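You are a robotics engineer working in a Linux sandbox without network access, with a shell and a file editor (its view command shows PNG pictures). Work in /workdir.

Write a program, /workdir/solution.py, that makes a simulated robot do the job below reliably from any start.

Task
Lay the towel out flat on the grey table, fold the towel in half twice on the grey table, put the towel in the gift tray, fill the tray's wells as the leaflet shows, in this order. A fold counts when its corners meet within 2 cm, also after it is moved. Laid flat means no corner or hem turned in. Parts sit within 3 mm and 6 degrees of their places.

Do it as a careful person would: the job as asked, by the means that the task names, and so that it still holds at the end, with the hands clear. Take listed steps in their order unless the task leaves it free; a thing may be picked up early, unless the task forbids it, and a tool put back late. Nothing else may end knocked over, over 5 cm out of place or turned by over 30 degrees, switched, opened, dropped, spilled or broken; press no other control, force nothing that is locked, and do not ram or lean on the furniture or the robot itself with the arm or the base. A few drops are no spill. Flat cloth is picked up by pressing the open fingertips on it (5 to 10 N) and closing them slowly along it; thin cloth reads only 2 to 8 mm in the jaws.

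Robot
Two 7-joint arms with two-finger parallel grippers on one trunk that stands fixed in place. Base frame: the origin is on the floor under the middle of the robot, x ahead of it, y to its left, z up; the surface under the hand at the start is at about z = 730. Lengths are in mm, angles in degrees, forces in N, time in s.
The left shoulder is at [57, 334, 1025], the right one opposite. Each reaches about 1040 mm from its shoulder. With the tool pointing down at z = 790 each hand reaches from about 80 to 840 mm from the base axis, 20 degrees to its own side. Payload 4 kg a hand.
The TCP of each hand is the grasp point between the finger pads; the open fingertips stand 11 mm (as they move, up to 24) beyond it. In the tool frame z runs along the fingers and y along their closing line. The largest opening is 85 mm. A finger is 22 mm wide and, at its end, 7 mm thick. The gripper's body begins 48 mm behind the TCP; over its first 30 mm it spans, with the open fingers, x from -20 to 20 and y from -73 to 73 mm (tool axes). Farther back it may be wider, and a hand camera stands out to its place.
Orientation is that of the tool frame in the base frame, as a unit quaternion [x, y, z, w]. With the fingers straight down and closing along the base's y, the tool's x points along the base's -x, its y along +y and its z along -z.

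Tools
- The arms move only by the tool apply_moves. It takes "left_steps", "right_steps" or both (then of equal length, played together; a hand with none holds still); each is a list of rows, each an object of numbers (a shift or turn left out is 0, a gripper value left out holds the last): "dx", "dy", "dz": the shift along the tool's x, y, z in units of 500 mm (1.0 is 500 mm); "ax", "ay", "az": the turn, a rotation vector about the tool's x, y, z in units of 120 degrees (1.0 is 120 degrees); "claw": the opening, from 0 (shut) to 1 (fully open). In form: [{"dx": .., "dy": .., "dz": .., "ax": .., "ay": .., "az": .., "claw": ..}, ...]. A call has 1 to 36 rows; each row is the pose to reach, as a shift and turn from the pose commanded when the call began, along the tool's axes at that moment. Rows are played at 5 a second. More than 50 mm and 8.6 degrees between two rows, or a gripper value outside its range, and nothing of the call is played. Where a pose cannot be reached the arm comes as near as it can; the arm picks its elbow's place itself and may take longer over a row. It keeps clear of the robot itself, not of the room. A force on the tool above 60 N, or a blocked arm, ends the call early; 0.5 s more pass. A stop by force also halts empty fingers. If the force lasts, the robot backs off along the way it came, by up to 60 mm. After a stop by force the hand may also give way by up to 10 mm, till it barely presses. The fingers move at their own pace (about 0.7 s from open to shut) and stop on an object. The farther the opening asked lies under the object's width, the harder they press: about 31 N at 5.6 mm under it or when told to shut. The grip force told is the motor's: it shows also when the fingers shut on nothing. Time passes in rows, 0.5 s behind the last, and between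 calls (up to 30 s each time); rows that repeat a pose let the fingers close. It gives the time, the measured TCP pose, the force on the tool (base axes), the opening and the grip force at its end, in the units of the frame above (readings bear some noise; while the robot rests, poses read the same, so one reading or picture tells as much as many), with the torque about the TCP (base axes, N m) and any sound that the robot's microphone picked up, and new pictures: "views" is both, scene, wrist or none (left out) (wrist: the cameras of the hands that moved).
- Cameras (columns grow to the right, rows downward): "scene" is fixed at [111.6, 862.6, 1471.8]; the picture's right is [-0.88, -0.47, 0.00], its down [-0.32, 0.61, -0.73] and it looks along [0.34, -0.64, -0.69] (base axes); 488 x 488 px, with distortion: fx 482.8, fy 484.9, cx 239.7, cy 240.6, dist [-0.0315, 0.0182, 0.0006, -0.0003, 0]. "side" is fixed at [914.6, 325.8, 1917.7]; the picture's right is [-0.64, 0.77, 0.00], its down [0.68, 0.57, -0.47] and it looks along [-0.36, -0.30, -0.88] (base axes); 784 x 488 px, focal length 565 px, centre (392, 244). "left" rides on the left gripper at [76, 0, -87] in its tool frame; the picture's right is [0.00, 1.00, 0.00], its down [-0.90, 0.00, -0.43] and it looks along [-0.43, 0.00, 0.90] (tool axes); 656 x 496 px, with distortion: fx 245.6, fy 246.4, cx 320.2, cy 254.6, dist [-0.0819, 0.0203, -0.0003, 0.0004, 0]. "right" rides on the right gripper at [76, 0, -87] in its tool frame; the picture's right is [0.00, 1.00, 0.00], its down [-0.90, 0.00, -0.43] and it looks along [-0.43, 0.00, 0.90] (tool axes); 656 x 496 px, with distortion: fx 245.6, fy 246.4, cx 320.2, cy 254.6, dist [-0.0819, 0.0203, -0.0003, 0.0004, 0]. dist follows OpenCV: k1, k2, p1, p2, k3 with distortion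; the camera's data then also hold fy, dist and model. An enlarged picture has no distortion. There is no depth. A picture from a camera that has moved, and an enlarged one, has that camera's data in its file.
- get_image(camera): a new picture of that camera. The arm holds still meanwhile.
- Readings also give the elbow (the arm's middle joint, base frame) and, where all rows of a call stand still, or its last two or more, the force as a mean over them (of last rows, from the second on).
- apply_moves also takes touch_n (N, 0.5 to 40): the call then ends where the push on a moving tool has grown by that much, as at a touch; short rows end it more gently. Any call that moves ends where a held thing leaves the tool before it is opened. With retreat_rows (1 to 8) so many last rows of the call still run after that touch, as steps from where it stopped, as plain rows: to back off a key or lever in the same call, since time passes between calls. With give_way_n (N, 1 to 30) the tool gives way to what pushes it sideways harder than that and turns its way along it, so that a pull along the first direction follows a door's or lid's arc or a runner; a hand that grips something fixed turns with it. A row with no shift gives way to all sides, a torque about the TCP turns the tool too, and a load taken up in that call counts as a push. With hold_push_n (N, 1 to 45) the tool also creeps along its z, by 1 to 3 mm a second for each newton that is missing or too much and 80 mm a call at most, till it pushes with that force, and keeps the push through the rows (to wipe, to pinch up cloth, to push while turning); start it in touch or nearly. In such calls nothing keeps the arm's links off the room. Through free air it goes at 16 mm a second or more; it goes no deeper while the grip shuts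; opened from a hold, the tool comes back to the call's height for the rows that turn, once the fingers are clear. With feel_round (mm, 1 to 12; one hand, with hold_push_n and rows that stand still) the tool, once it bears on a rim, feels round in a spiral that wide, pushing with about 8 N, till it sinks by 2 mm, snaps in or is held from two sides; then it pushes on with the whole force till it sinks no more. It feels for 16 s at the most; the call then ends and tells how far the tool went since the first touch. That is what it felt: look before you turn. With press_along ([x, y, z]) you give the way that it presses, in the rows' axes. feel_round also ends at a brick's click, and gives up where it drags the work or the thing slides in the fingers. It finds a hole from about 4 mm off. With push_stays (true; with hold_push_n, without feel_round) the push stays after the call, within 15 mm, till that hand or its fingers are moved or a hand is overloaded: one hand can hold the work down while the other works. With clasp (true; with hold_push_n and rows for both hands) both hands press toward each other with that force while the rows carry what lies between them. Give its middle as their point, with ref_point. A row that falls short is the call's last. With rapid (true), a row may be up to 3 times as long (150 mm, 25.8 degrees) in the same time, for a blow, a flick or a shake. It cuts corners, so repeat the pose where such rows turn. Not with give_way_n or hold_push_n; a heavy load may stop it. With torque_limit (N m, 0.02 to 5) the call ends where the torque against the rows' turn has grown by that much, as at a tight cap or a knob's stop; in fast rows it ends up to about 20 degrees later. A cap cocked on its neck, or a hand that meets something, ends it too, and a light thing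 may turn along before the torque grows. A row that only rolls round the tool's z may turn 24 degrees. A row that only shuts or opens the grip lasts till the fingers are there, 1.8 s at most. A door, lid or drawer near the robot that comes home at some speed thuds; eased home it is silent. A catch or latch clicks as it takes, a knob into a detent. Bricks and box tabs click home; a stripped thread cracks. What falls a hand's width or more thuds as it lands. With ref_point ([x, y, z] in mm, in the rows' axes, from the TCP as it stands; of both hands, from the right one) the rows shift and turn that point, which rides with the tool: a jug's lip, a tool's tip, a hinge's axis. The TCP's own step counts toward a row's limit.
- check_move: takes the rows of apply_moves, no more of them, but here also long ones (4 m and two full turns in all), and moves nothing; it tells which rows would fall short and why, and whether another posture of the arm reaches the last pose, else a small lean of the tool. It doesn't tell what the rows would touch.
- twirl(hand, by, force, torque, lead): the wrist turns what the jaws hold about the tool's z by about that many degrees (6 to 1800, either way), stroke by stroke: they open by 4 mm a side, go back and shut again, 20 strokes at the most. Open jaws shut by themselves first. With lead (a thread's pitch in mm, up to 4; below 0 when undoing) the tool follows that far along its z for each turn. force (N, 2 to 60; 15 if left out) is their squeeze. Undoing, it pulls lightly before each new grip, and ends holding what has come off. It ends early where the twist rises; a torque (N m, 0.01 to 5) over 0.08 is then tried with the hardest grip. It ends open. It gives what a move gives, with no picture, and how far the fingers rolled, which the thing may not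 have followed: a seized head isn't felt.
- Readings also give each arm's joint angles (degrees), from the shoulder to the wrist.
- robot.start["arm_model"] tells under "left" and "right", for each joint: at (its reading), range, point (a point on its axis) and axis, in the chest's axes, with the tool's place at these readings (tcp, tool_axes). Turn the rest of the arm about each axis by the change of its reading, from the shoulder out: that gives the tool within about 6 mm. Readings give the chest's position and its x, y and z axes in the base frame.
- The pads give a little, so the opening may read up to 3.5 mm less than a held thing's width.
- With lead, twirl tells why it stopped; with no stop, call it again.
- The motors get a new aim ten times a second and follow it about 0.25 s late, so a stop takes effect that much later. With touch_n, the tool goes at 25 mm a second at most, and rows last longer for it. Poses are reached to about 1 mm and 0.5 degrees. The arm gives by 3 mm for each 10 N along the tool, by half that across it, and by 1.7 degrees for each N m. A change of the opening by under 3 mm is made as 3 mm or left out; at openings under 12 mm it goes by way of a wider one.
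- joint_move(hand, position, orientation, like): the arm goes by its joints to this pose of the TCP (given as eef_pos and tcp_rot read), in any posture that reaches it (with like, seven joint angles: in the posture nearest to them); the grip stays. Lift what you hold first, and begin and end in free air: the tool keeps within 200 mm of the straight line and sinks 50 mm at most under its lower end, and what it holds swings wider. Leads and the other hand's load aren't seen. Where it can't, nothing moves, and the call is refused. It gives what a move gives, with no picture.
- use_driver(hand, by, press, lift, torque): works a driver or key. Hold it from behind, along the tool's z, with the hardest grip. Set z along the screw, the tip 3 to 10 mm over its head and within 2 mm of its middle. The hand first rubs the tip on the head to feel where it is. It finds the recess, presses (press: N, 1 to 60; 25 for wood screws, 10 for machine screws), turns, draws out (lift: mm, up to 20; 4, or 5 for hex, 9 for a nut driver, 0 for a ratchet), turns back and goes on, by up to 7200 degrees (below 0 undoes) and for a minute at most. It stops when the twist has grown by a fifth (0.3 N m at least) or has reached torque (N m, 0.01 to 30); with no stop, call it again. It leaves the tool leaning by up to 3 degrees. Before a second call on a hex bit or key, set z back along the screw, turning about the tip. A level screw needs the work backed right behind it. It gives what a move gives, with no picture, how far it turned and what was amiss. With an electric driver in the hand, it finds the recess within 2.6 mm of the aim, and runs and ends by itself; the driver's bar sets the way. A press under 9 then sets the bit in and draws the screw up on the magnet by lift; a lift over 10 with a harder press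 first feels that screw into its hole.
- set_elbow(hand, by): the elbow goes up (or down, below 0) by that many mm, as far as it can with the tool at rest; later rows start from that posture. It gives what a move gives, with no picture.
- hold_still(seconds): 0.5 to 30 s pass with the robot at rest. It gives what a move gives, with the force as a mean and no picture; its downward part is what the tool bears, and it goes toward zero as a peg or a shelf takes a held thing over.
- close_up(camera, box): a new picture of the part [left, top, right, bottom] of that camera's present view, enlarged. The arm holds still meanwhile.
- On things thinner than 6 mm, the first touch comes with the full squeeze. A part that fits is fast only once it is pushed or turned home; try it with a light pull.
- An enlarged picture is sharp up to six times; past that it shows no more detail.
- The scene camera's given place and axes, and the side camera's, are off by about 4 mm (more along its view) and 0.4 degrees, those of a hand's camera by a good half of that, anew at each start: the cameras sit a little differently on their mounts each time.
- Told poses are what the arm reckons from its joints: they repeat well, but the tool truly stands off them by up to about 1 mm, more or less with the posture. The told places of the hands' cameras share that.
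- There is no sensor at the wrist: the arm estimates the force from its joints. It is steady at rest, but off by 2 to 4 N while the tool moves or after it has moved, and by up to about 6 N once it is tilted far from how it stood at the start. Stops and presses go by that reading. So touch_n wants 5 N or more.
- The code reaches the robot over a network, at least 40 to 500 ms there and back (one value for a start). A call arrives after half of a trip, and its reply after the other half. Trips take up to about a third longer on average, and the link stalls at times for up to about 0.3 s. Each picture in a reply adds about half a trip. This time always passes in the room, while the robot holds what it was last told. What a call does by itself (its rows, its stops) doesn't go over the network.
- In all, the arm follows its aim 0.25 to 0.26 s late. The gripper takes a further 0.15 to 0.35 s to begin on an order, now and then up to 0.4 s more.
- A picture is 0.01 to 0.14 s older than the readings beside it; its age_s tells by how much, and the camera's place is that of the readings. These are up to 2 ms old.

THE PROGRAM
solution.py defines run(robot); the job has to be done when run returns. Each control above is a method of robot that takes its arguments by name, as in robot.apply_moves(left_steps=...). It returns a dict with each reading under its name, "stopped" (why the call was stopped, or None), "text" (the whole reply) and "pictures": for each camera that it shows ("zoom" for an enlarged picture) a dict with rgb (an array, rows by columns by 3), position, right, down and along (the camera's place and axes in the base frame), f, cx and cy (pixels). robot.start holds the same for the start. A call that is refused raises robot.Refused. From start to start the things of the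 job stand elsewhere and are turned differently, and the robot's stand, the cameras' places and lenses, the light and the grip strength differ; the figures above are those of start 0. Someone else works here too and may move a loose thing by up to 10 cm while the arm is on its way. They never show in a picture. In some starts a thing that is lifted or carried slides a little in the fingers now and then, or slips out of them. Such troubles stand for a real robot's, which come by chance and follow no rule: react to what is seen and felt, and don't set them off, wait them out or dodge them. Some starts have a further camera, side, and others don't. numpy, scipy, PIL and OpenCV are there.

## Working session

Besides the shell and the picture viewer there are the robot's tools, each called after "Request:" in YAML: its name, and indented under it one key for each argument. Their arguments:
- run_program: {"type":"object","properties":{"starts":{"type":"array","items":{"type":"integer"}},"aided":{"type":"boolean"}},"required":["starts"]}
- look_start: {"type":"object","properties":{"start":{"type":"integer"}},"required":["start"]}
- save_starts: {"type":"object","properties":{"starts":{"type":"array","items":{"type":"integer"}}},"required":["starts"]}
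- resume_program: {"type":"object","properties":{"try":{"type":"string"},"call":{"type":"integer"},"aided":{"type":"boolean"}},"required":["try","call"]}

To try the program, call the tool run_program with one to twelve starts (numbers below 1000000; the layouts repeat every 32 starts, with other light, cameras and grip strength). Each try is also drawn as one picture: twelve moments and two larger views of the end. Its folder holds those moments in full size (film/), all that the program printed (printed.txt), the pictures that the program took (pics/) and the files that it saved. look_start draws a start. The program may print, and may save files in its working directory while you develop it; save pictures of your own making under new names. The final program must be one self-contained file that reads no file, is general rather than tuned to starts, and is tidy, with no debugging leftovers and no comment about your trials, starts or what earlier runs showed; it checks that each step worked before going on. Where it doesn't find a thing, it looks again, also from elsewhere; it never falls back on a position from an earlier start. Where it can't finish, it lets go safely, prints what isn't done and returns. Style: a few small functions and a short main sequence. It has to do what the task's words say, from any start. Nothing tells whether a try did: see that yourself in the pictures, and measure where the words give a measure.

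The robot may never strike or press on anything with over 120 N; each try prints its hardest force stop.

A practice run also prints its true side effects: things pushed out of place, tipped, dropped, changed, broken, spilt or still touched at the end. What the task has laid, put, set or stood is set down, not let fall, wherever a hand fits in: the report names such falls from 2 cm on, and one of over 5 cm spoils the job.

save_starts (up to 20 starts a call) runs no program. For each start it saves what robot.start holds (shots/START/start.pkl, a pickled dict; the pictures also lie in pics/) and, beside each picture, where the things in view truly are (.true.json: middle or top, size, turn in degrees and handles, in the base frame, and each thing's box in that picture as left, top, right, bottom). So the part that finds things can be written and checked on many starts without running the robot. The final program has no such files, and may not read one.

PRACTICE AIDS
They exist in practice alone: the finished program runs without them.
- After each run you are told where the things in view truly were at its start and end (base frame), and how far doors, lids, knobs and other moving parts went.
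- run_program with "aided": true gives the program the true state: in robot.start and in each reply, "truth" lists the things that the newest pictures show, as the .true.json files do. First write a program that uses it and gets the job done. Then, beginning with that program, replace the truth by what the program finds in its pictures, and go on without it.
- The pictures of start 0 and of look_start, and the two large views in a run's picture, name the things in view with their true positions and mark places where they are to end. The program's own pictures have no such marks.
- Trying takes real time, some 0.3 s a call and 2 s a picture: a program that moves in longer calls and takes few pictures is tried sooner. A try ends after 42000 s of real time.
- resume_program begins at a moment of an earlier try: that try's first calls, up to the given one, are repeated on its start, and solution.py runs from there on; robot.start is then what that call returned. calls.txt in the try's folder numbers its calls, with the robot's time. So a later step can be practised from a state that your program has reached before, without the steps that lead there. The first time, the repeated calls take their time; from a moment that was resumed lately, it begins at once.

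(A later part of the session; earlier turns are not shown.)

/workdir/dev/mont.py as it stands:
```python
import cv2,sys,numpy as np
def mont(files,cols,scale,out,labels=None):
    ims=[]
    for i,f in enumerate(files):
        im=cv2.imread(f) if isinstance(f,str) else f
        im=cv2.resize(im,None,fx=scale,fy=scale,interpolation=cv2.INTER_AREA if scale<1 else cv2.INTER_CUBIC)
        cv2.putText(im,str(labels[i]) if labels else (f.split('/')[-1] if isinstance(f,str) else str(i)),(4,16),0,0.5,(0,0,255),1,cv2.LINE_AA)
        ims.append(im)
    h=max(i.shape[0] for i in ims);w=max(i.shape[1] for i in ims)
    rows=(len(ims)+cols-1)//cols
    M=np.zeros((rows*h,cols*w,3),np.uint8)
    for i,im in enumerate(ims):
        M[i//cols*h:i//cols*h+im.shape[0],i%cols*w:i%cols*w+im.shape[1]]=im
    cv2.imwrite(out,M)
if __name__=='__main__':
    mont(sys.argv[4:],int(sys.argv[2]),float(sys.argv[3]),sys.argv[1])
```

View /workdir/dev/m1.png

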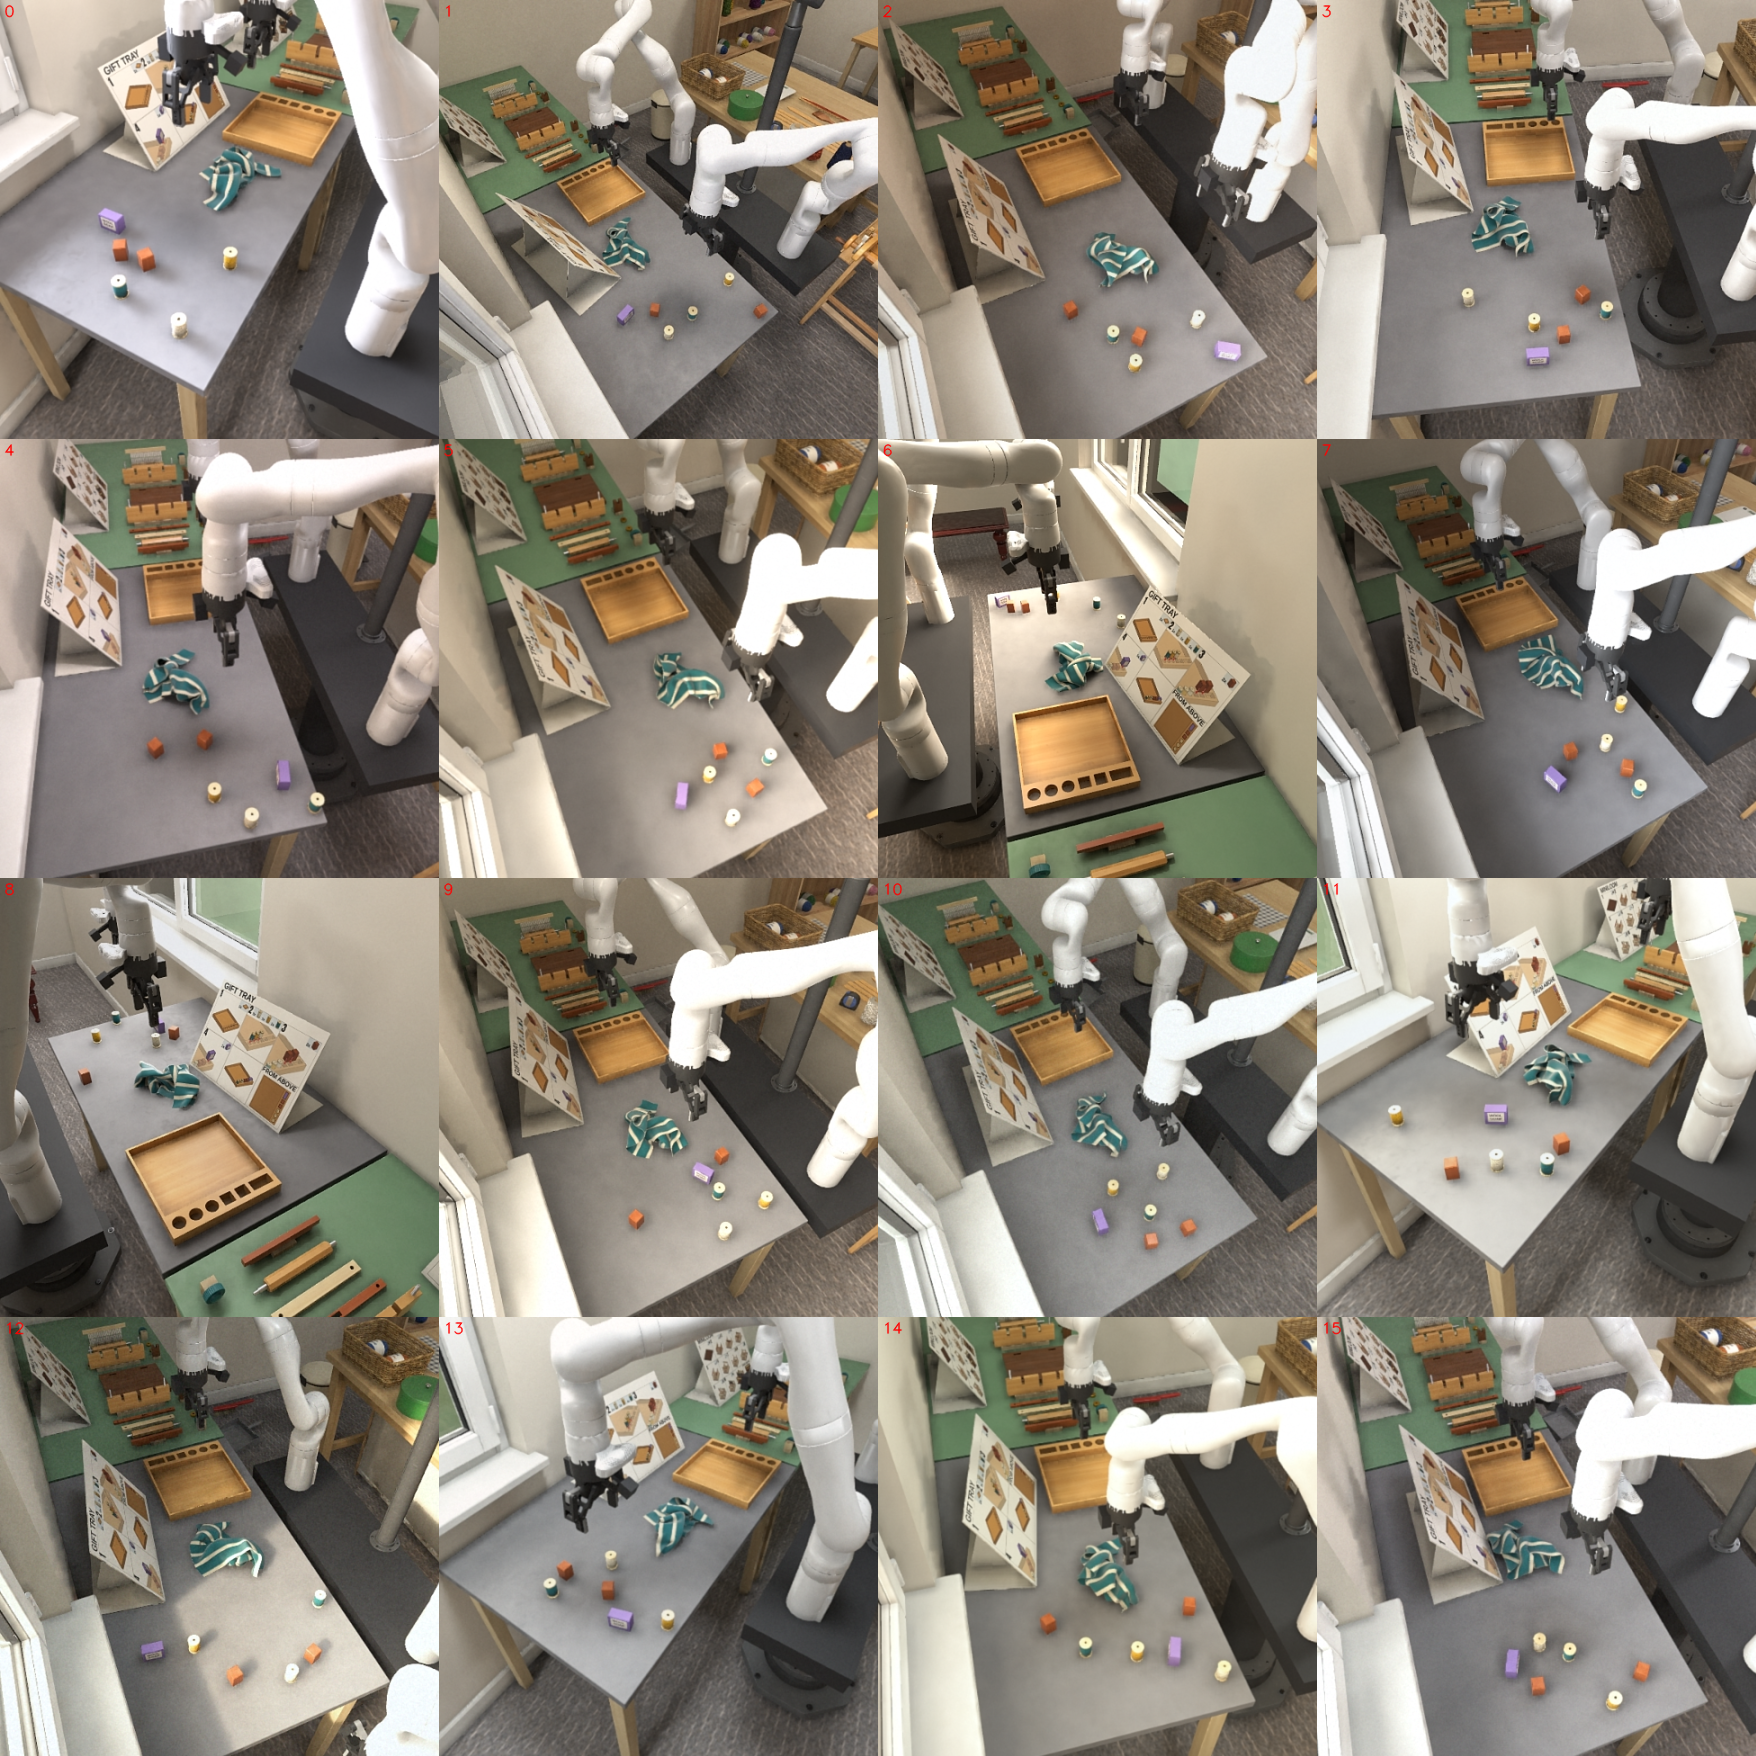

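```bash
cd /workdir; cat > dev/summ2.py <<'E'
import json,pickle,sys,glob,numpy as np
def truth(s):
    th={}
    for f in glob.glob(f'shots/{s}/pics/*.true.json'):
        for t in json.load(open(f))['things']:
            key=(t['name'],tuple(t.get('centre',t.get('top'))))
            th[key]=t
    return list(th.values())
if __name__=='__main__':
  for s in range(32):
    st=pickle.load(open(f'shots/{s}/start.pkl','rb'))
    T=truth(s)
    tab=[t for t in T if t['name']=='grey table'][0]
    o=np.array(tab['top'])
    tr=[t for t in T if t['name']=='gift tray' and 'centre' in t][0]
    tw=[t for t in T if t['name']=='towel'][0]
    lf=[t for t in T if t['name']=='gift tray leaflet']
    P=np.array([t['centre'] for t in T if 'spool' in t['name'] or 'block' in t['name'] or 'soap' in t['name']])-o
    print(s,'side' in st['pictures'],'tab',o.astype(int),tab['yaw'],'tray',(tr['centre']-o)[:2].astype(int),tr['yaw'],'towel',(tw['centre']-o)[:2].astype(int),tw['lies_open'],'leaf',[((l['centre']-o)[:2].astype(int).tolist(),l['yaw']) for l in lf],'parts',len(P),P[:,:2].min(0).astype(int),P[:,:2].max(0).astype(int), set(t['name'] for t in T)-{'towel','grey table','gift tray','cedar block','soap bar','teal mending spool','yellow mending spool','cream mending spool','gift tray leaflet'} or '')
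E
python3 dev/summ2.py
```

```text
0 True tab [615  55 730] -90.0 tray [-140 -330] -90.0 towel [-115  -27] 0.2 leaf [([175, -171], -92.0)] parts 6 [-241  242] [ 57 436] 
1 True tab [615 -45 730] -90.0 tray [-140 -330] -90.0 towel [-58 -13] 0.2 leaf [([159, -97], -79.0)] parts 6 [-268  223] [ 94 479] 
2 True tab [665 205 730] -90.0 tray [-140 -330] -90.0 towel [-117  106] 0.18 leaf [] parts 6 [-234  196] [ 71 464] 
3 True tab [715  55 730] -90.0 tray [-140 -330] -90.0 towel [-40  -4] 0.22 leaf [([179, -273], -80.0)] parts 6 [-281  235] [ 74 422] 
4 True tab [615   5 730] -90.0 tray [-140 -330] -90.0 towel [-46  69] 0.19 leaf [] parts 6 [-311  270] [ 26 481] 
5 True tab [615  55 730] -90.0 tray [-140 -330] -90.0 towel [-156   40] 0.2 leaf [([179, -176], -87.0)] parts 6 [-256  277] [ -1 439] 
6 True tab [565 -45 730] -90.0 tray [-140 -330] -90.0 towel [-68 -23] 0.21 leaf [([169, -219], -79.0)] parts 6 [-267  156] [152 417] 
7 True tab [565   5 730] -90.0 tray [-140 -330] -90.0 towel [-164  -15] 0.26 leaf [([169, -159], -99.0)] parts 6 [-267  209] [ 18 441] 
8 True tab [565 -95 730] -90.0 tray [-140 -330] -90.0 towel [-53  21] 0.2 leaf [([174, -99], -82.0)] parts 6 [-279  180] [ 79 486] 
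9 True tab [515 -95 730] -90.0 tray [-140 -330] -90.0 towel [-75  76] 0.2 leaf [([162, -265], -100.0)] parts 6 [-249  255] [ 83 449] 
10 True tab [615 -45 730] -90.0 tray [-140 -330] -90.0 towel [-86  44] 0.19 leaf [([138, -181], -95.0)] parts 6 [-172  255] [ 57 446] 
11 True tab [565 305 730] -90.0 tray [-140 -330] -90.0 towel [-94  11] 0.2 leaf [([142, -88], -86.0)] parts 6 [-265  220] [116 422] 
12 True tab [ 515 -145  730] -90.0 tray [-140 -330] -90.0 towel [-116   -7] 0.23 leaf [([169, -132], -99.0)] parts 6 [-277  228] [184 411] 
13 True tab [615 255 730] -90.0 tray [-140 -330] -90.0 towel [-132    0] 0.21 leaf [] parts 6 [-301  236] [  7 396] 
14 True tab [615 -45 730] -90.0 tray [-140 -330] -90.0 towel [-93  85] 0.19 leaf [([153, -153], -100.0)] parts 6 [-277  205] [ 91 436] 
15 True tab [ 565 -145  730] -90.0 tray [-140 -330] -90.0 towel [-56 -24] 0.2 leaf [([118, -156], -90.0)] parts 6 [-208  257] [ 70 444] 
16 True tab [615 -45 730] -90.0 tray [-140 -330] -90.0 towel [-70 104] 0.19 leaf [([166, -258], -100.0)] parts 6 [-287  289] [ 95 403] 
17 True tab [ 565 -295  730] -90.0 tray [-140 -330] -90.0 towel [-144   67] 0.22 leaf [([168, -200], -91.0)] parts 6 [-276  148] [ 27 402] 
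18 True tab [ 515 -145  730] -90.0 tray [-140 -330] -90.0 towel [-112   31] 0.19 leaf [([191, -245], -87.0)] parts 6 [-276  155] [ 35 411] 
19 True tab [715  55 730] -90.0 tray [-140 -330] -90.0 towel [-60  -7] 0.21 leaf [([168, -150], -77.0)] parts 6 [-222  251] [101 460] 
20 True tab [565   5 730] -90.0 tray [-140 -330] -90.0 towel [-81  89] 0.22 leaf [([192, -110], -89.0)] parts 6 [-254  258] [109 396] 
21 True tab [515 -45 730] -90.0 tray [-140 -330] -90.0 towel [-123   89] 0.21 leaf [([129, -261], -91.0)] parts 6 [-173  249] [ 93 468] 
22 True tab [615  55 730] -90.0 tray [-140 -330] -90.0 towel [-39  -4] 0.2 leaf [([170, -226], -99.0)] parts 6 [-277  239] [ 14 366] 
23 True tab [ 565 -195  730] -90.0 tray [-140 -330] -90.0 towel [-173   81] 0.2 leaf [([155, -271], -87.0)] parts 6 [-214  159] [132 401] 
24 True tab [615 -45 730] -90.0 tray [-140 -330] -90.0 towel [-66  17] 0.21 leaf [([154, -139], -99.0)] parts 6 [-268  204] [ 44 444] 
25 True tab [615 -45 730] -90.0 tray [-140 -330] -90.0 towel [-93  87] 0.21 leaf [([169, -157], -88.0)] parts 6 [-276  211] [ 77 394] 
26 True tab [565   5 730] -90.0 tray [-140 -330] -90.0 towel [-151   -6] 0.2 leaf [([142, -92], -83.0)] parts 6 [-265  244] [ 34 441] 
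27 True tab [615 -45 730] -90.0 tray [-140 -330] -90.0 towel [-88  59] 0.2 leaf [([198, -270], -85.0)] parts 6 [-261  253] [208 416] 
28 True tab [615  55 730] -90.0 tray [-140 -330] -90.0 towel [-126   26] 0.19 leaf [([145, -172], -81.0)] parts 6 [-295  235] [115 322] 
29 True tab [615  55 730] -90.0 tray [-140 -330] -90.0 towel [-126   60] 0.2 leaf [([172, -229], -85.0)] parts 6 [-268  143] [ 13 444] 
30 True tab [515 -95 730] -90.0 tray [-140 -330] -90.0 towel [-70  99] 0.19 leaf [([170, -210], -77.0)] parts 6 [-257  247] [114 439] 
31 True tab [615 -45 730] -90.0 tray [-140 -330] -90.0 towel [-67  92] 0.2 leaf [([157, -251], -83.0)] parts 6 [-200  192] [ 92 458] 
```

```bash
cd /workdir; cat > dev/base.py <<'E'
import numpy as np, cv2, time, pickle
from scipy.spatial.transform import Rotation as Rot, Slerp

DOWN = np.diag([-1.0, 1.0, -1.0])
CAM_AT = np.array([76.0, 0, -87.0])
def Rz(a): return Rot.from_euler('z', a, degrees=True).as_matrix()
def Ry(a): return Rot.from_euler('y', a, degrees=True).as_matrix()
def Rx(a): return Rot.from_euler('x', a, degrees=True).as_matrix()
def down(yaw=0, pitch=0, roll=0):
    return Rz(yaw) @ Ry(pitch) @ Rx(roll) @ DOWN

class Bot:
    def __init__(s, robot):
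        s.r = robot; s.last = robot.start
        s.cmd = {h: s.pose(h) for h in ('left', 'right')}
        s.claw = {h: s.last[h + '_width'] / 85 for h in ('left', 'right')}
        s.n = 0
    def pose(s, h):
        return np.array(s.last[h + '_eef_pos'], float), Rot.from_quat(s.last[h + '_tcp_rot']).as_matrix()
    def play(s, paths, **kw):
        """paths: hand -> list of (p,R,claw or None)"""
        n = len(next(iter(paths.values())))
        for i in range(0, n, 36):
            a = {}
            for h, path in paths.items():
                p0, R0 = s.cmd[h]; rows = []
                for p, R, c in path[i:i + 36]:
                    d = R0.T @ (p - p0) / 500; w = np.degrees(Rot.from_matrix(R0.T @ R).as_rotvec()) / 120
                    row = dict(zip(('dx', 'dy', 'dz', 'ax', 'ay', 'az'), map(float, [*d, *w])))
                    if c is not None: row['claw'] = float(np.clip(c / 85, 0, 1))
                    rows.append(row)
                a[h + '_steps'] = rows
            k = dict(kw)
            if i + 36 < n: k.pop('views', None)
            s.last = {**s.last, **s.r.apply_moves(**a, **k)}
            for h, path in paths.items():
                p, R, c = path[i:i + 36][-1]
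                mp, mR = s.pose(h)
                if s.last['stopped'] or 'hold_push_n' in kw or np.linalg.norm(mp - p) > 8: s.cmd[h] = (mp, mR)
                else: s.cmd[h] = (np.array(p, float), R)
            if s.last['stopped']:
                print('STOP', s.last['stopped']); break
        return s.last
    def line(s, a, b, n, claw=None):
        sl = Slerp([0, 1], Rot.from_matrix([a[1], b[1]]))
        return [(a[0] + (np.array(b[0], float) - a[0]) * t, sl(t).as_matrix(), claw) for t in np.arange(1, n + 1) / n]
    def need(s, a, b, step, turn=8):
        return max(1, int(np.ceil(max(np.linalg.norm(a[0] - b[0]) / step, np.degrees(Rot.from_matrix(a[1].T @ b[1]).magnitude()) / turn))))
    def go(s, step=45, claw=None, kw={}, **t):
        t = {h: (np.array(v[0], float), v[1] if v[1] is not None else s.cmd[h][1]) for h, v in t.items()}
        n = max(s.need(s.cmd[h], v, step) for h, v in t.items())
        return s.play({h: s.line(s.cmd[h], v, n, claw) for h, v in t.items()}, **kw)
    def grip(s, h, w, n=1, **kw):
        return s.play({h: [(*s.cmd[h], w)] * n}, **kw)
    def save(s, name, obj):
        pickle.dump(obj, open(name + '.pkl', 'wb'))
    def shot(s, cam, name=None, box=None):
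        r = s.r.close_up(camera=cam, box=[int(b) for b in box]) if box is not None else s.r.get_image(camera=cam)
        p = r['pictures']['zoom' if box is not None else cam]
        if name:
            s.save(name, dict(pic=p, truth=r.get('truth'), reading={k: v for k, v in s.last.items() if k != 'pictures'}))
            cv2.imwrite(name + '.png', p['rgb'][..., ::-1])
        return p
def project(c, P):
    P = np.asarray(P, float) - c['position']
    x, y, z = P @ c['right'], P @ c['down'], P @ c['along']
    x, y = x / z, y / z
    if 'dist' in c:
        k1, k2, p1, p2, k3 = c['dist']; r2 = x * x + y * y; g = 1 + k1 * r2 + k2 * r2 * r2 + k3 * r2 ** 3
        x, y = x * g + 2 * p1 * x * y + p2 * (r2 + 2 * x * x), y * g + p1 * (r2 + 2 * y * y) + 2 * p2 * x * y
    return np.stack([c['cx'] + c['f'] * x, c['cy'] + c.get('fy', c['f']) * y], -1)
def find(truth, name):
    T = truth['things'] if isinstance(truth, dict) else truth
    return [t for t in T if t['name'] == name]
E
cat > dev/e1.py <<'E'
def run(robot):
    b = Bot(robot)
    t0=time.time()
    print(type(robot.start['truth']), robot.start['truth'])
    print([a for a in dir(robot) if not a.startswith('_')])
    T = robot.start['truth']
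    tab = np.array(find(T,'grey table')[0]['top'])
    lf = find(T, 'gift tray leaflet')
    c = np.array(lf[0]['centre']) if lf else tab+[165,-180,133]
    r=b.go(right=([c[0]-230, c[1], 1000], down(0,-25)))
    print(r['text'], time.time()-t0)
    p=b.shot('right','leaf0')
    print(time.time()-t0)
    b.go(right=([c[0]-210, c[1], 900], down(0,-60)))
    p=b.shot('right','leaf1')
    p=b.shot('right','leaf2',[160,60,480,300])
    print({k:v for k,v in p.items() if k!='rgb'},p['rgb'].shape, time.time()-t0)
    b.go(right=([c[0]-210, c[1], 1000], down(0,0)))
    tw=find(T,'towel')[0]['centre']
    b.go(right=([tw[0], tw[1], 930], down(0,25)))
    p=b.shot('right','tw0')
    p=b.shot('right','tw1',[160,120,480,360])
    print(b.last['text'], time.time()-t0)
E
cat dev/base.py dev/e1.py > solution.py
```

```text
(no output)
```

Request:
run_program:
  starts: [0]
  aided: true

```text
start 0: the program ran to its end; ended at 13 s after 9 calls; force stops 0; side effects: none; picture: runs/003_start0/film.png
truly, at the start (base frame, mm): towel middle [500.0, 28.0, 753.0], its own corners [[529.0, 143.0, 732.0], [468.0, 47.0, 731.0], [390.0, -45.0, 741.0], [596.0, 47.0, 731.0]], 20% lying open; grey table top [615.0, 55.0, 730.0], turned -90.0 degrees; gift tray top [475.0, -249.0, 735.0], turned -90.0 degrees; cedar block middle [533.0, 384.0, 752.0], turned -123.0 degrees; cedar block middle [598.0, 389.0, 752.0], turned 35.0 degrees; soap bar middle [672.0, 325.0, 752.0], turned 90.0 degrees; teal mending spool middle [537.0, 472.0, 753.0], turned 121.0 degrees; yellow mending spool middle [374.0, 297.0, 753.0], turned -55.0 degrees; cream mending spool middle [383.0, 491.0, 753.0], turned 59.0 degrees; gift tray leaflet middle [790.0, -116.0, 863.0],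 turned -92.0 degrees; gift tray middle [475.0, -275.0, 745.0], turned -90.0 degrees
truly, at the end (base frame, mm): towel middle [500.0, 28.0, 753.0], its own corners [[529.0, 143.0, 732.0], [468.0, 47.0, 731.0], [390.0, -45.0, 741.0], [596.0, 47.0, 731.0]], 20% lying open; grey table top [615.0, 55.0, 730.0], turned -90.0 degrees; gift tray top [475.0, -249.0, 735.0], turned -90.0 degrees; cedar block middle [533.0, 384.0, 752.0], turned -123.0 degrees; cedar block middle [598.0, 389.0, 752.0], turned 35.0 degrees; soap bar middle [672.0, 325.0, 752.0], turned 90.0 degrees; teal mending spool middle [537.0, 472.0, 753.0], turned 121.0 degrees; yellow mending spool middle [374.0, 297.0, 753.0], turned -55.0 degrees; cream mending spool middle [383.0, 491.0, 753.0], turned 59.0 degrees; gift tray leaflet middle [790.0, -116.0, 863.0], turned -92.0 degrees; gift tray middle [475.0, -275.0, 745.0], turned -90.0 degrees
0]}, {'name': 'yellow mending spool', 'centre': [374.0, 297.0, 753.0], 'size': [30.0, 30.0, 46.0], 'yaw': -55.0, 'tilt': 0, 'foot_top_z': [730.0, 776.0]}, {'name': 'cream mending spool', 'centre': [383.0, 491.0, 753.0], 'size': [30.0, 30.0, 46.0], 'yaw': 59.0, 'tilt': 0, 'foot_top_z': [730.0, 776.0]}, {'name': 'gift tray leaflet', 'centre': [790.0, -116.0, 863.0], 'size': [420.0, 193.0, 265.0], 'yaw': -92.0, 'tilt': 0, 'foot_top_z': [730.0, 995.0]}, {'name': 'gift tray', 'centre': [475.0, -275.0, 745.0], 'size': [286.0, 282.0, 30.0], 'yaw': -90.0, 'tilt': 0, 'foot_top_z': [730.0, 760.0]}]
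['Refused', 'start']
clock: 1.6
left_eef_pos: [471.2, 273.0, 1078.9]
left_tcp_rot: [-0.001, 1.0, -0.001, 0.002]
left_contact_force: [0.9, 0.6, 1.1]
left_moment: [-0.1, 0.15, -0.05]
left_width: 85.2
left_gripper_force: 0.0
left_joint angles: [-34.0, 25.8, -65.0, 82.6, 23.2, 86.0, 149.7]
left_elbow: [201.9, 437.0, 1406.0]
right_eef_pos: [560.2, -115.8, 1000.1]
right_tcp_rot: [0.002, 0.976, 0.0, 0.217]
right_contact_force: [-1.6, -1.3, 0.2]
right_moment: [0.25, -0.28, -0.02]
right_width: 85.2
right_gripper_force: 0.0
right_joint angles: [8.8, 23.2, -29.8, 95.2, 34.7, 48.1, 125.3]
right_elbow: [221.9, -310.9, 1413.0]
right joints allow a turn about the tool's z of: [360.0, -70.0]
chest position: [-0.2, 0.1, 1024.8]
chest axes: [[1.0, 0.0, 0.0001], [0.0, 1.0, 0.0], [-0.0001, 0.0, 1.0]] 0.8619735240936279
1.719599723815918
{'position': array([ 466.1, -115.9,  877.7]), 'right': array([2.e-04, 1.e+00, 7.e-04]), 'down': array([ 8.270e-02, -6.000e-04,  9.966e-01]), 'along': array([ 9.966e-01, -2.000e-04, -8.270e-02]), 'f': 468.8, 'cx': 328.8, 'cy': 404.7, 'age_s': 0.019} (502, 656, 3) 5.024579286575317
clock: 11.9
left_eef_pos: [471.2, 273.1, 1078.9]
left_tcp_rot: [-0.001, 1.0, -0.001, 0.002]
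left_contact_force: [0.7, -1.9, 1.7]
left_moment: [0.32, 0.04, -0.13]
left_width: 85.2
left_gripper_force: 0.0
left_joint angles: [-34.1, 25.7, -65.0, 82.6, 23.2, 86.0, 149.7]
left_elbow: [201.9, 437.0, 1406.0]
right_eef_pos: [499.9, 28.3, 930.3]
right_tcp_rot: [-0.002, 0.976, -0.004, -0.216]
right_contact_force: [0.2, -0.5, 0.4]
right_moment: [-0.1, -0.19, -0.16]
right_width: 85.2
right_gripper_force: 0.0
right_joint angles: [23.3, 62.9, -36.6, 35.0, 15.0, 106.1, 134.8]
right_elbow: [405.1, -188.9, 1220.1]
right joints allow a turn about the tool's z of: [330.0, -50.0]
chest position: [-0.1, 0.0, 1024.8]
chest axes: [[1.0, 0.0, 0.0], [0.0, 1.0, 0.0001], [0.0, -0.0001, 1.0]] 9.676893472671509
```

```bash
cd /workdir; ls runs/003_start0 runs/003_start0/*/; cat runs/003_start0/calls.txt; cd runs/003_start0; python3 ../../dev/mont.py ../../dev/m.png 3 1 leaf0.png leaf1.png leaf2.png tw0.png tw1.png
```

```text
runs/003_start0:
calls.txt
film
film.png
leaf0.pkl
leaf0.png
leaf1.pkl
leaf1.png
leaf2.pkl
leaf2.png
pics
printed.txt
solution.py
tw0.pkl
tw0.png
tw1.pkl
tw1.png

runs/003_start0/film/:
00_0s.png
01_0s.png
02_5s.png
03_5s.png
04_5s.png
05_5s.png
06_10s.png
07_10s.png
08_10s.png
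09_10s.png
10_13s.png
11_13s.png

runs/003_start0/pics/:
000_left.json
000_left.png
000_right.json
000_right.png
000_scene.json
000_scene.png
000_side.json
000_side.png
002_right.json
002_right.png
005_right.json
005_right.png
006_zoom.json
006_zoom.png
010_right.json
010_right.png
011_zoom.json
011_zoom.png
1 1.6 s apply_moves
2 2.0 s get_image
3 5.2 s apply_moves
4 5.6 s get_image
5 6.3 s close_up
6 10.3 s apply_moves
7 11.9 s apply_moves
8 12.3 s get_image
9 12.9 s close_up
```

View /workdir/dev/m.png

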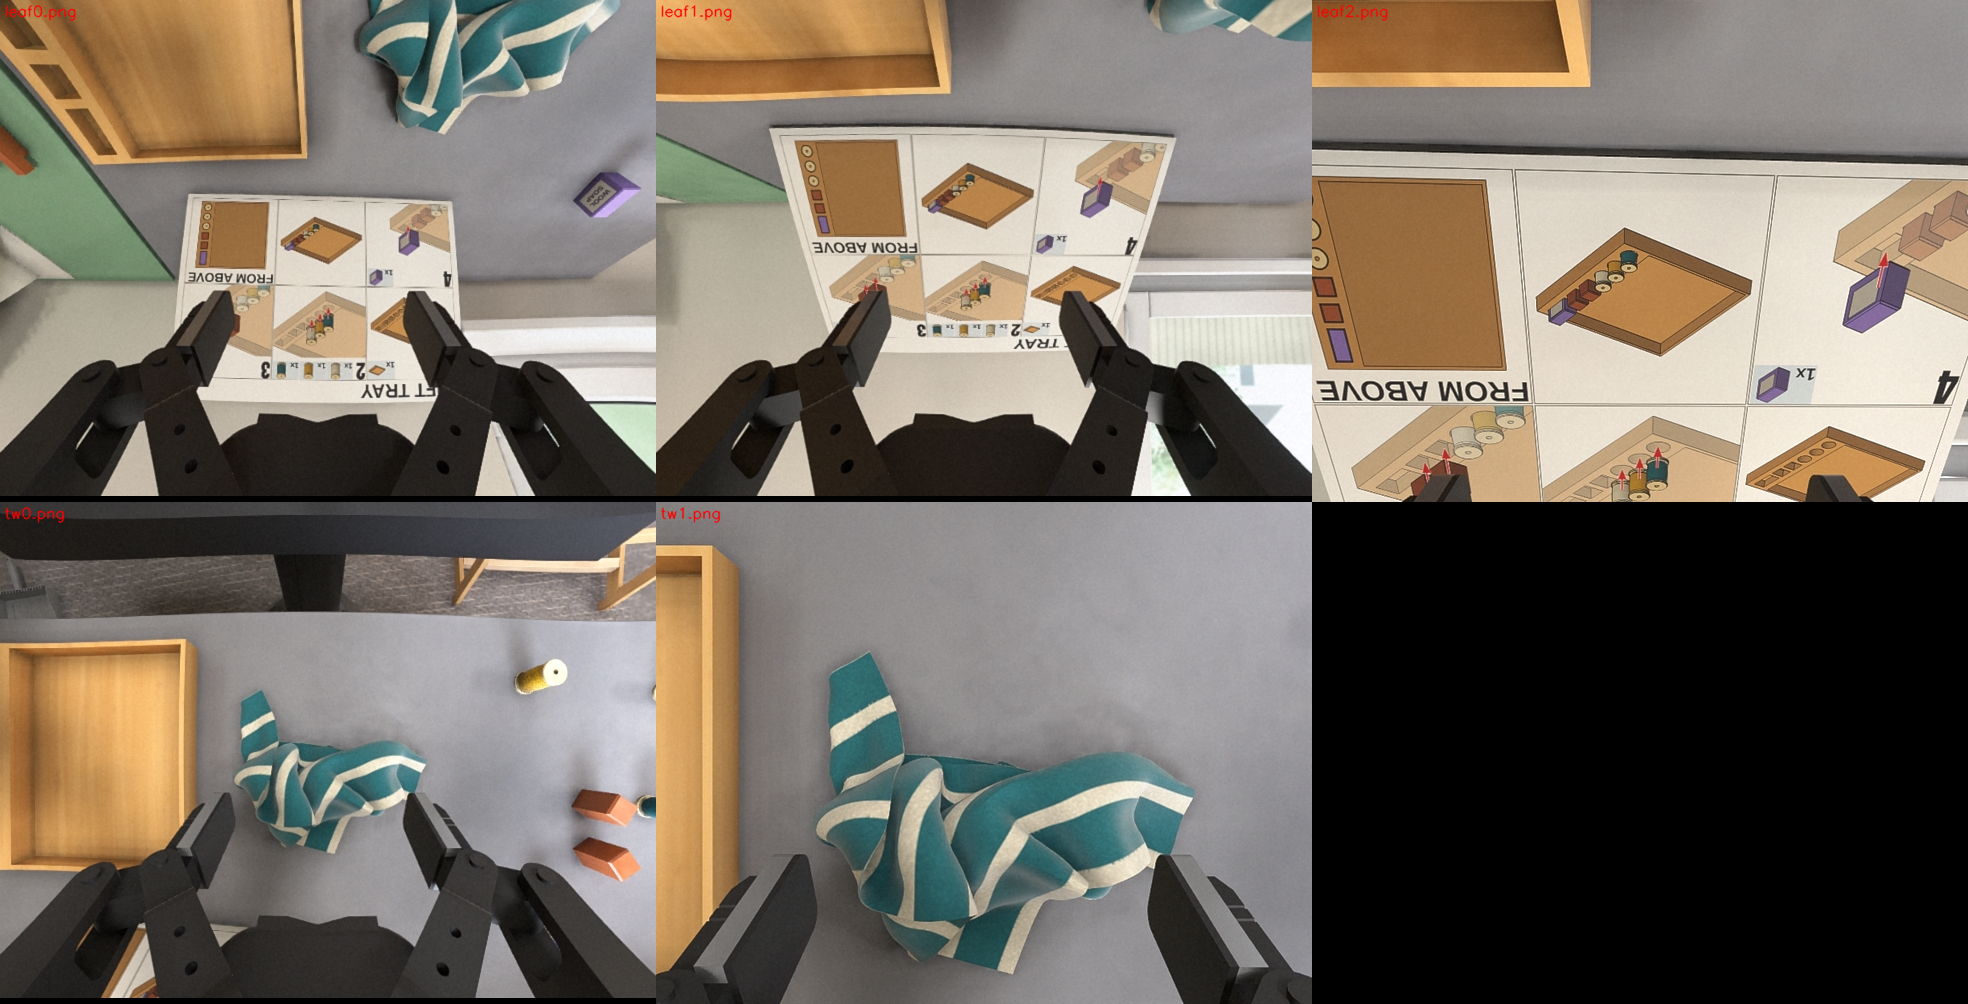

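```bash
cd /workdir; cat > dev/e1.py <<'E'
def run(robot):
    b = Bot(robot)
    T = robot.start['truth']
    tab = np.array(find(T,'grey table')[0]['top'])
    lf = find(T, 'gift tray leaflet')
    c = np.array(lf[0]['centre']) if lf else tab+[165,-180,133]
    b.go(right=([c[0]-210, c[1], 1000], down(0,-20)))
    r=b.go(right=([c[0]-200, c[1], 1010], down(0,-55)))
    b.go(right=([c[0]-180, c[1], 1060], down(0,-45)))
    p=b.shot('right','leaf1')
    r=b.go(right=([c[0]-170, c[1], 1010], down(0,-75)))
    p=b.shot('right','leaf2')
    yaw=lf[0]['yaw']+90
    for i,(u,v) in enumerate([(0,55),(0,-70),(140,-70),(-140,55),(-140,-70)]):
        q=c+Rz(yaw)@np.array([v*0.55-15,u,v*0.85])
        px=project(p,q)
        x=np.clip(px[0],75,580);y=np.clip(px[1],57,438)
        b.shot('right','z%d'%i,[x-75,y-57,x+75,y+57])
    b.go(right=([c[0]-260, c[1], 1050], down(0,0)))
    tr=find(T,'gift tray')[0]['top']
    b.go(right=([tr[0]+20, tr[1]-140, 860], down(0,15)))
    p=b.shot('right','tray0')
    s=np.array(find(T,'soap bar')[0]['centre']); y=find(T,'soap bar')[0]['yaw']
    b.go(left=(s+[0,0,130],down(0,0)))
    for k,d in enumerate([(1,),(-1,)]):
        n=Rz(y)@[d[0],0,0]
        b.go(left=(s+n*110+[30,0,110],down(0,0)))
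        p=b.shot('left')
        px=project(p,s);x=np.clip(px[0],75,580);yy=np.clip(px[1],57,438)
        b.shot('left','soap%d'%k,[x-75,yy-57,x+75,yy+57])
E
cat dev/base.py dev/e1.py > solution.py
```

```text
(no output)
```

Request:
run_program:
  starts: [0,6]
  aided: true

```text
start 0: the program ran to its end; ended at 29 s after 21 calls; force stops 0; side effects: none; picture: runs/004_start0/film.png
truly, at the start (base frame, mm): towel middle [500.0, 28.0, 753.0], its own corners [[529.0, 143.0, 732.0], [468.0, 47.0, 731.0], [390.0, -45.0, 741.0], [596.0, 47.0, 731.0]], 20% lying open; grey table top [615.0, 55.0, 730.0], turned -90.0 degrees; gift tray top [475.0, -249.0, 735.0], turned -90.0 degrees; cedar block middle [533.0, 384.0, 752.0], turned -123.0 degrees; cedar block middle [598.0, 389.0, 752.0], turned 35.0 degrees; soap bar middle [672.0, 325.0, 752.0], turned 90.0 degrees; teal mending spool middle [537.0, 472.0, 753.0], turned 121.0 degrees; yellow mending spool middle [374.0, 297.0, 753.0], turned -55.0 degrees; cream mending spool middle [383.0, 491.0, 753.0], turned 59.0 degrees; gift tray leaflet middle [790.0, -116.0, 863.0], turned -92.0 degrees; gift tray middle [475.0, -275.0, 745.0], turned -90.0 degrees
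truly, at the end (base frame, mm): towel middle [500.0, 28.0, 753.0], its own corners [[529.0, 143.0, 732.0], [468.0, 47.0, 731.0], [390.0, -45.0, 741.0], [596.0, 47.0, 731.0]], 20% lying open; grey table top [615.0, 55.0, 730.0], turned -90.0 degrees; gift tray top [475.0, -249.0, 735.0], turned -90.0 degrees; cedar block middle [533.0, 384.0, 752.0], turned -123.0 degrees; cedar block middle [598.0, 389.0, 752.0], turned 35.0 degrees; soap bar middle [672.0, 325.0, 752.0], turned 90.0 degrees; teal mending spool middle [537.0, 472.0, 753.0], turned 121.0 degrees; yellow mending spool middle [374.0, 297.0, 753.0], turned -55.0 degrees; cream mending spool middle [383.0, 491.0, 753.0], turned 59.0 degrees; gift tray middle [475.0, -275.0, 745.0], turned -90.0 degrees; stretcher middle [530.0, -532.0, 747.0], turned 0.0 degrees; loom beam middle [524.0, -590.0, 743.0], turned -90.0 degrees; hand wheel middle [350.0, -560.0, 761.0], turned 90.0 degrees; cross rail middle [530.0, -648.0, 736.0], turned 0.0 degrees; thumb nut middle [350.0, -630.0, 736.0], turned -90.0 degrees; keeper strip middle [530.0, -700.0, 735.0], turned -90.0 degrees

start 6: the program ran to its end; ended at 37 s after 21 calls; force stops 0; side effects: none; picture: runs/004_start6/film.png
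truly, at the start (base frame, mm): towel middle [497.0, -68.0, 756.0], its own corners [[511.0, 44.0, 731.0], [452.0, -47.0, 731.0], [393.0, -111.0, 743.0], [596.0, -40.0, 731.0]], 21% lying open; grey table top [565.0, -45.0, 730.0], turned -90.0 degrees; gift tray top [425.0, -349.0, 735.0], turned -90.0 degrees; cedar block middle [326.0, 319.0, 752.0], turned -8.0 degrees; cedar block middle [380.0, 304.0, 752.0], turned 8.0 degrees; soap bar middle [298.0, 372.0, 752.0], turned 112.0 degrees; teal mending spool middle [658.0, 248.0, 753.0], turned 84.0 degrees; yellow mending spool middle [512.0, 356.0, 753.0], turned -8.0 degrees; cream mending spool middle [717.0, 111.0, 753.0], turned 107.0 degrees; gift tray leaflet middle [734.0, -264.0, 863.0], turned -79.0 degrees; gift tray middle [425.0, -375.0, 745.0], turned -90.0 degrees
truly, at the end (base frame, mm): towel middle [497.0, -68.0, 756.0], its own corners [[511.0, 44.0, 731.0], [452.0, -47.0, 731.0], [393.0, -111.0, 743.0], [596.0, -40.0, 731.0]], 21% lying open; grey table top [565.0, -45.0, 730.0], turned -90.0 degrees; gift tray top [425.0, -349.0, 735.0], turned -90.0 degrees; cedar block middle [326.0, 319.0, 752.0], turned -8.0 degrees; cedar block middle [380.0, 304.0, 752.0], turned 8.0 degrees; soap bar middle [298.0, 372.0, 752.0], turned 112.0 degrees; teal mending spool middle [658.0, 248.0, 753.0], turned 84.0 degrees; yellow mending spool middle [512.0, 356.0, 753.0], turned -8.0 degrees; cream mending spool middle [717.0, 111.0, 753.0], turned 107.0 degrees; gift tray middle [425.0, -375.0, 745.0], turned -90.0 degrees; stretcher middle [480.0, -632.0, 747.0], turned 0.0 degrees; loom beam middle [474.0, -690.0, 743.0], turned -90.0 degrees; hand wheel middle [300.0, -660.0, 761.0], turned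 90.0 degrees; cross rail middle [480.0, -748.0, 736.0], turned 0.0 degrees; thumb nut middle [300.0, -730.0, 736.0], turned -90.0 degrees; keeper strip middle [480.0, -800.0, 735.0], turned -90.0 degrees
```

```bash
cd /workdir; python3 - <<'E'
import sys,cv2; sys.path.insert(0,'dev')
from mont import *
R=lambda f:cv2.imread(f)[::-1,::-1].copy()
mont([R(f'runs/004_start0/{n}.png') for n in ['leaf2','z0','z1','z2','z3','z4']]+[R(f'runs/004_start0/{n}.png') for n in ['tray0','soap0','soap1']],3,1,'dev/m.png')
mont([R(f'runs/004_start6/{n}.png') for n in ['leaf2','z0','z1','z2','z3','z4']],3,0.7,'dev/m2.png')
E
```

```text
(no output)
```

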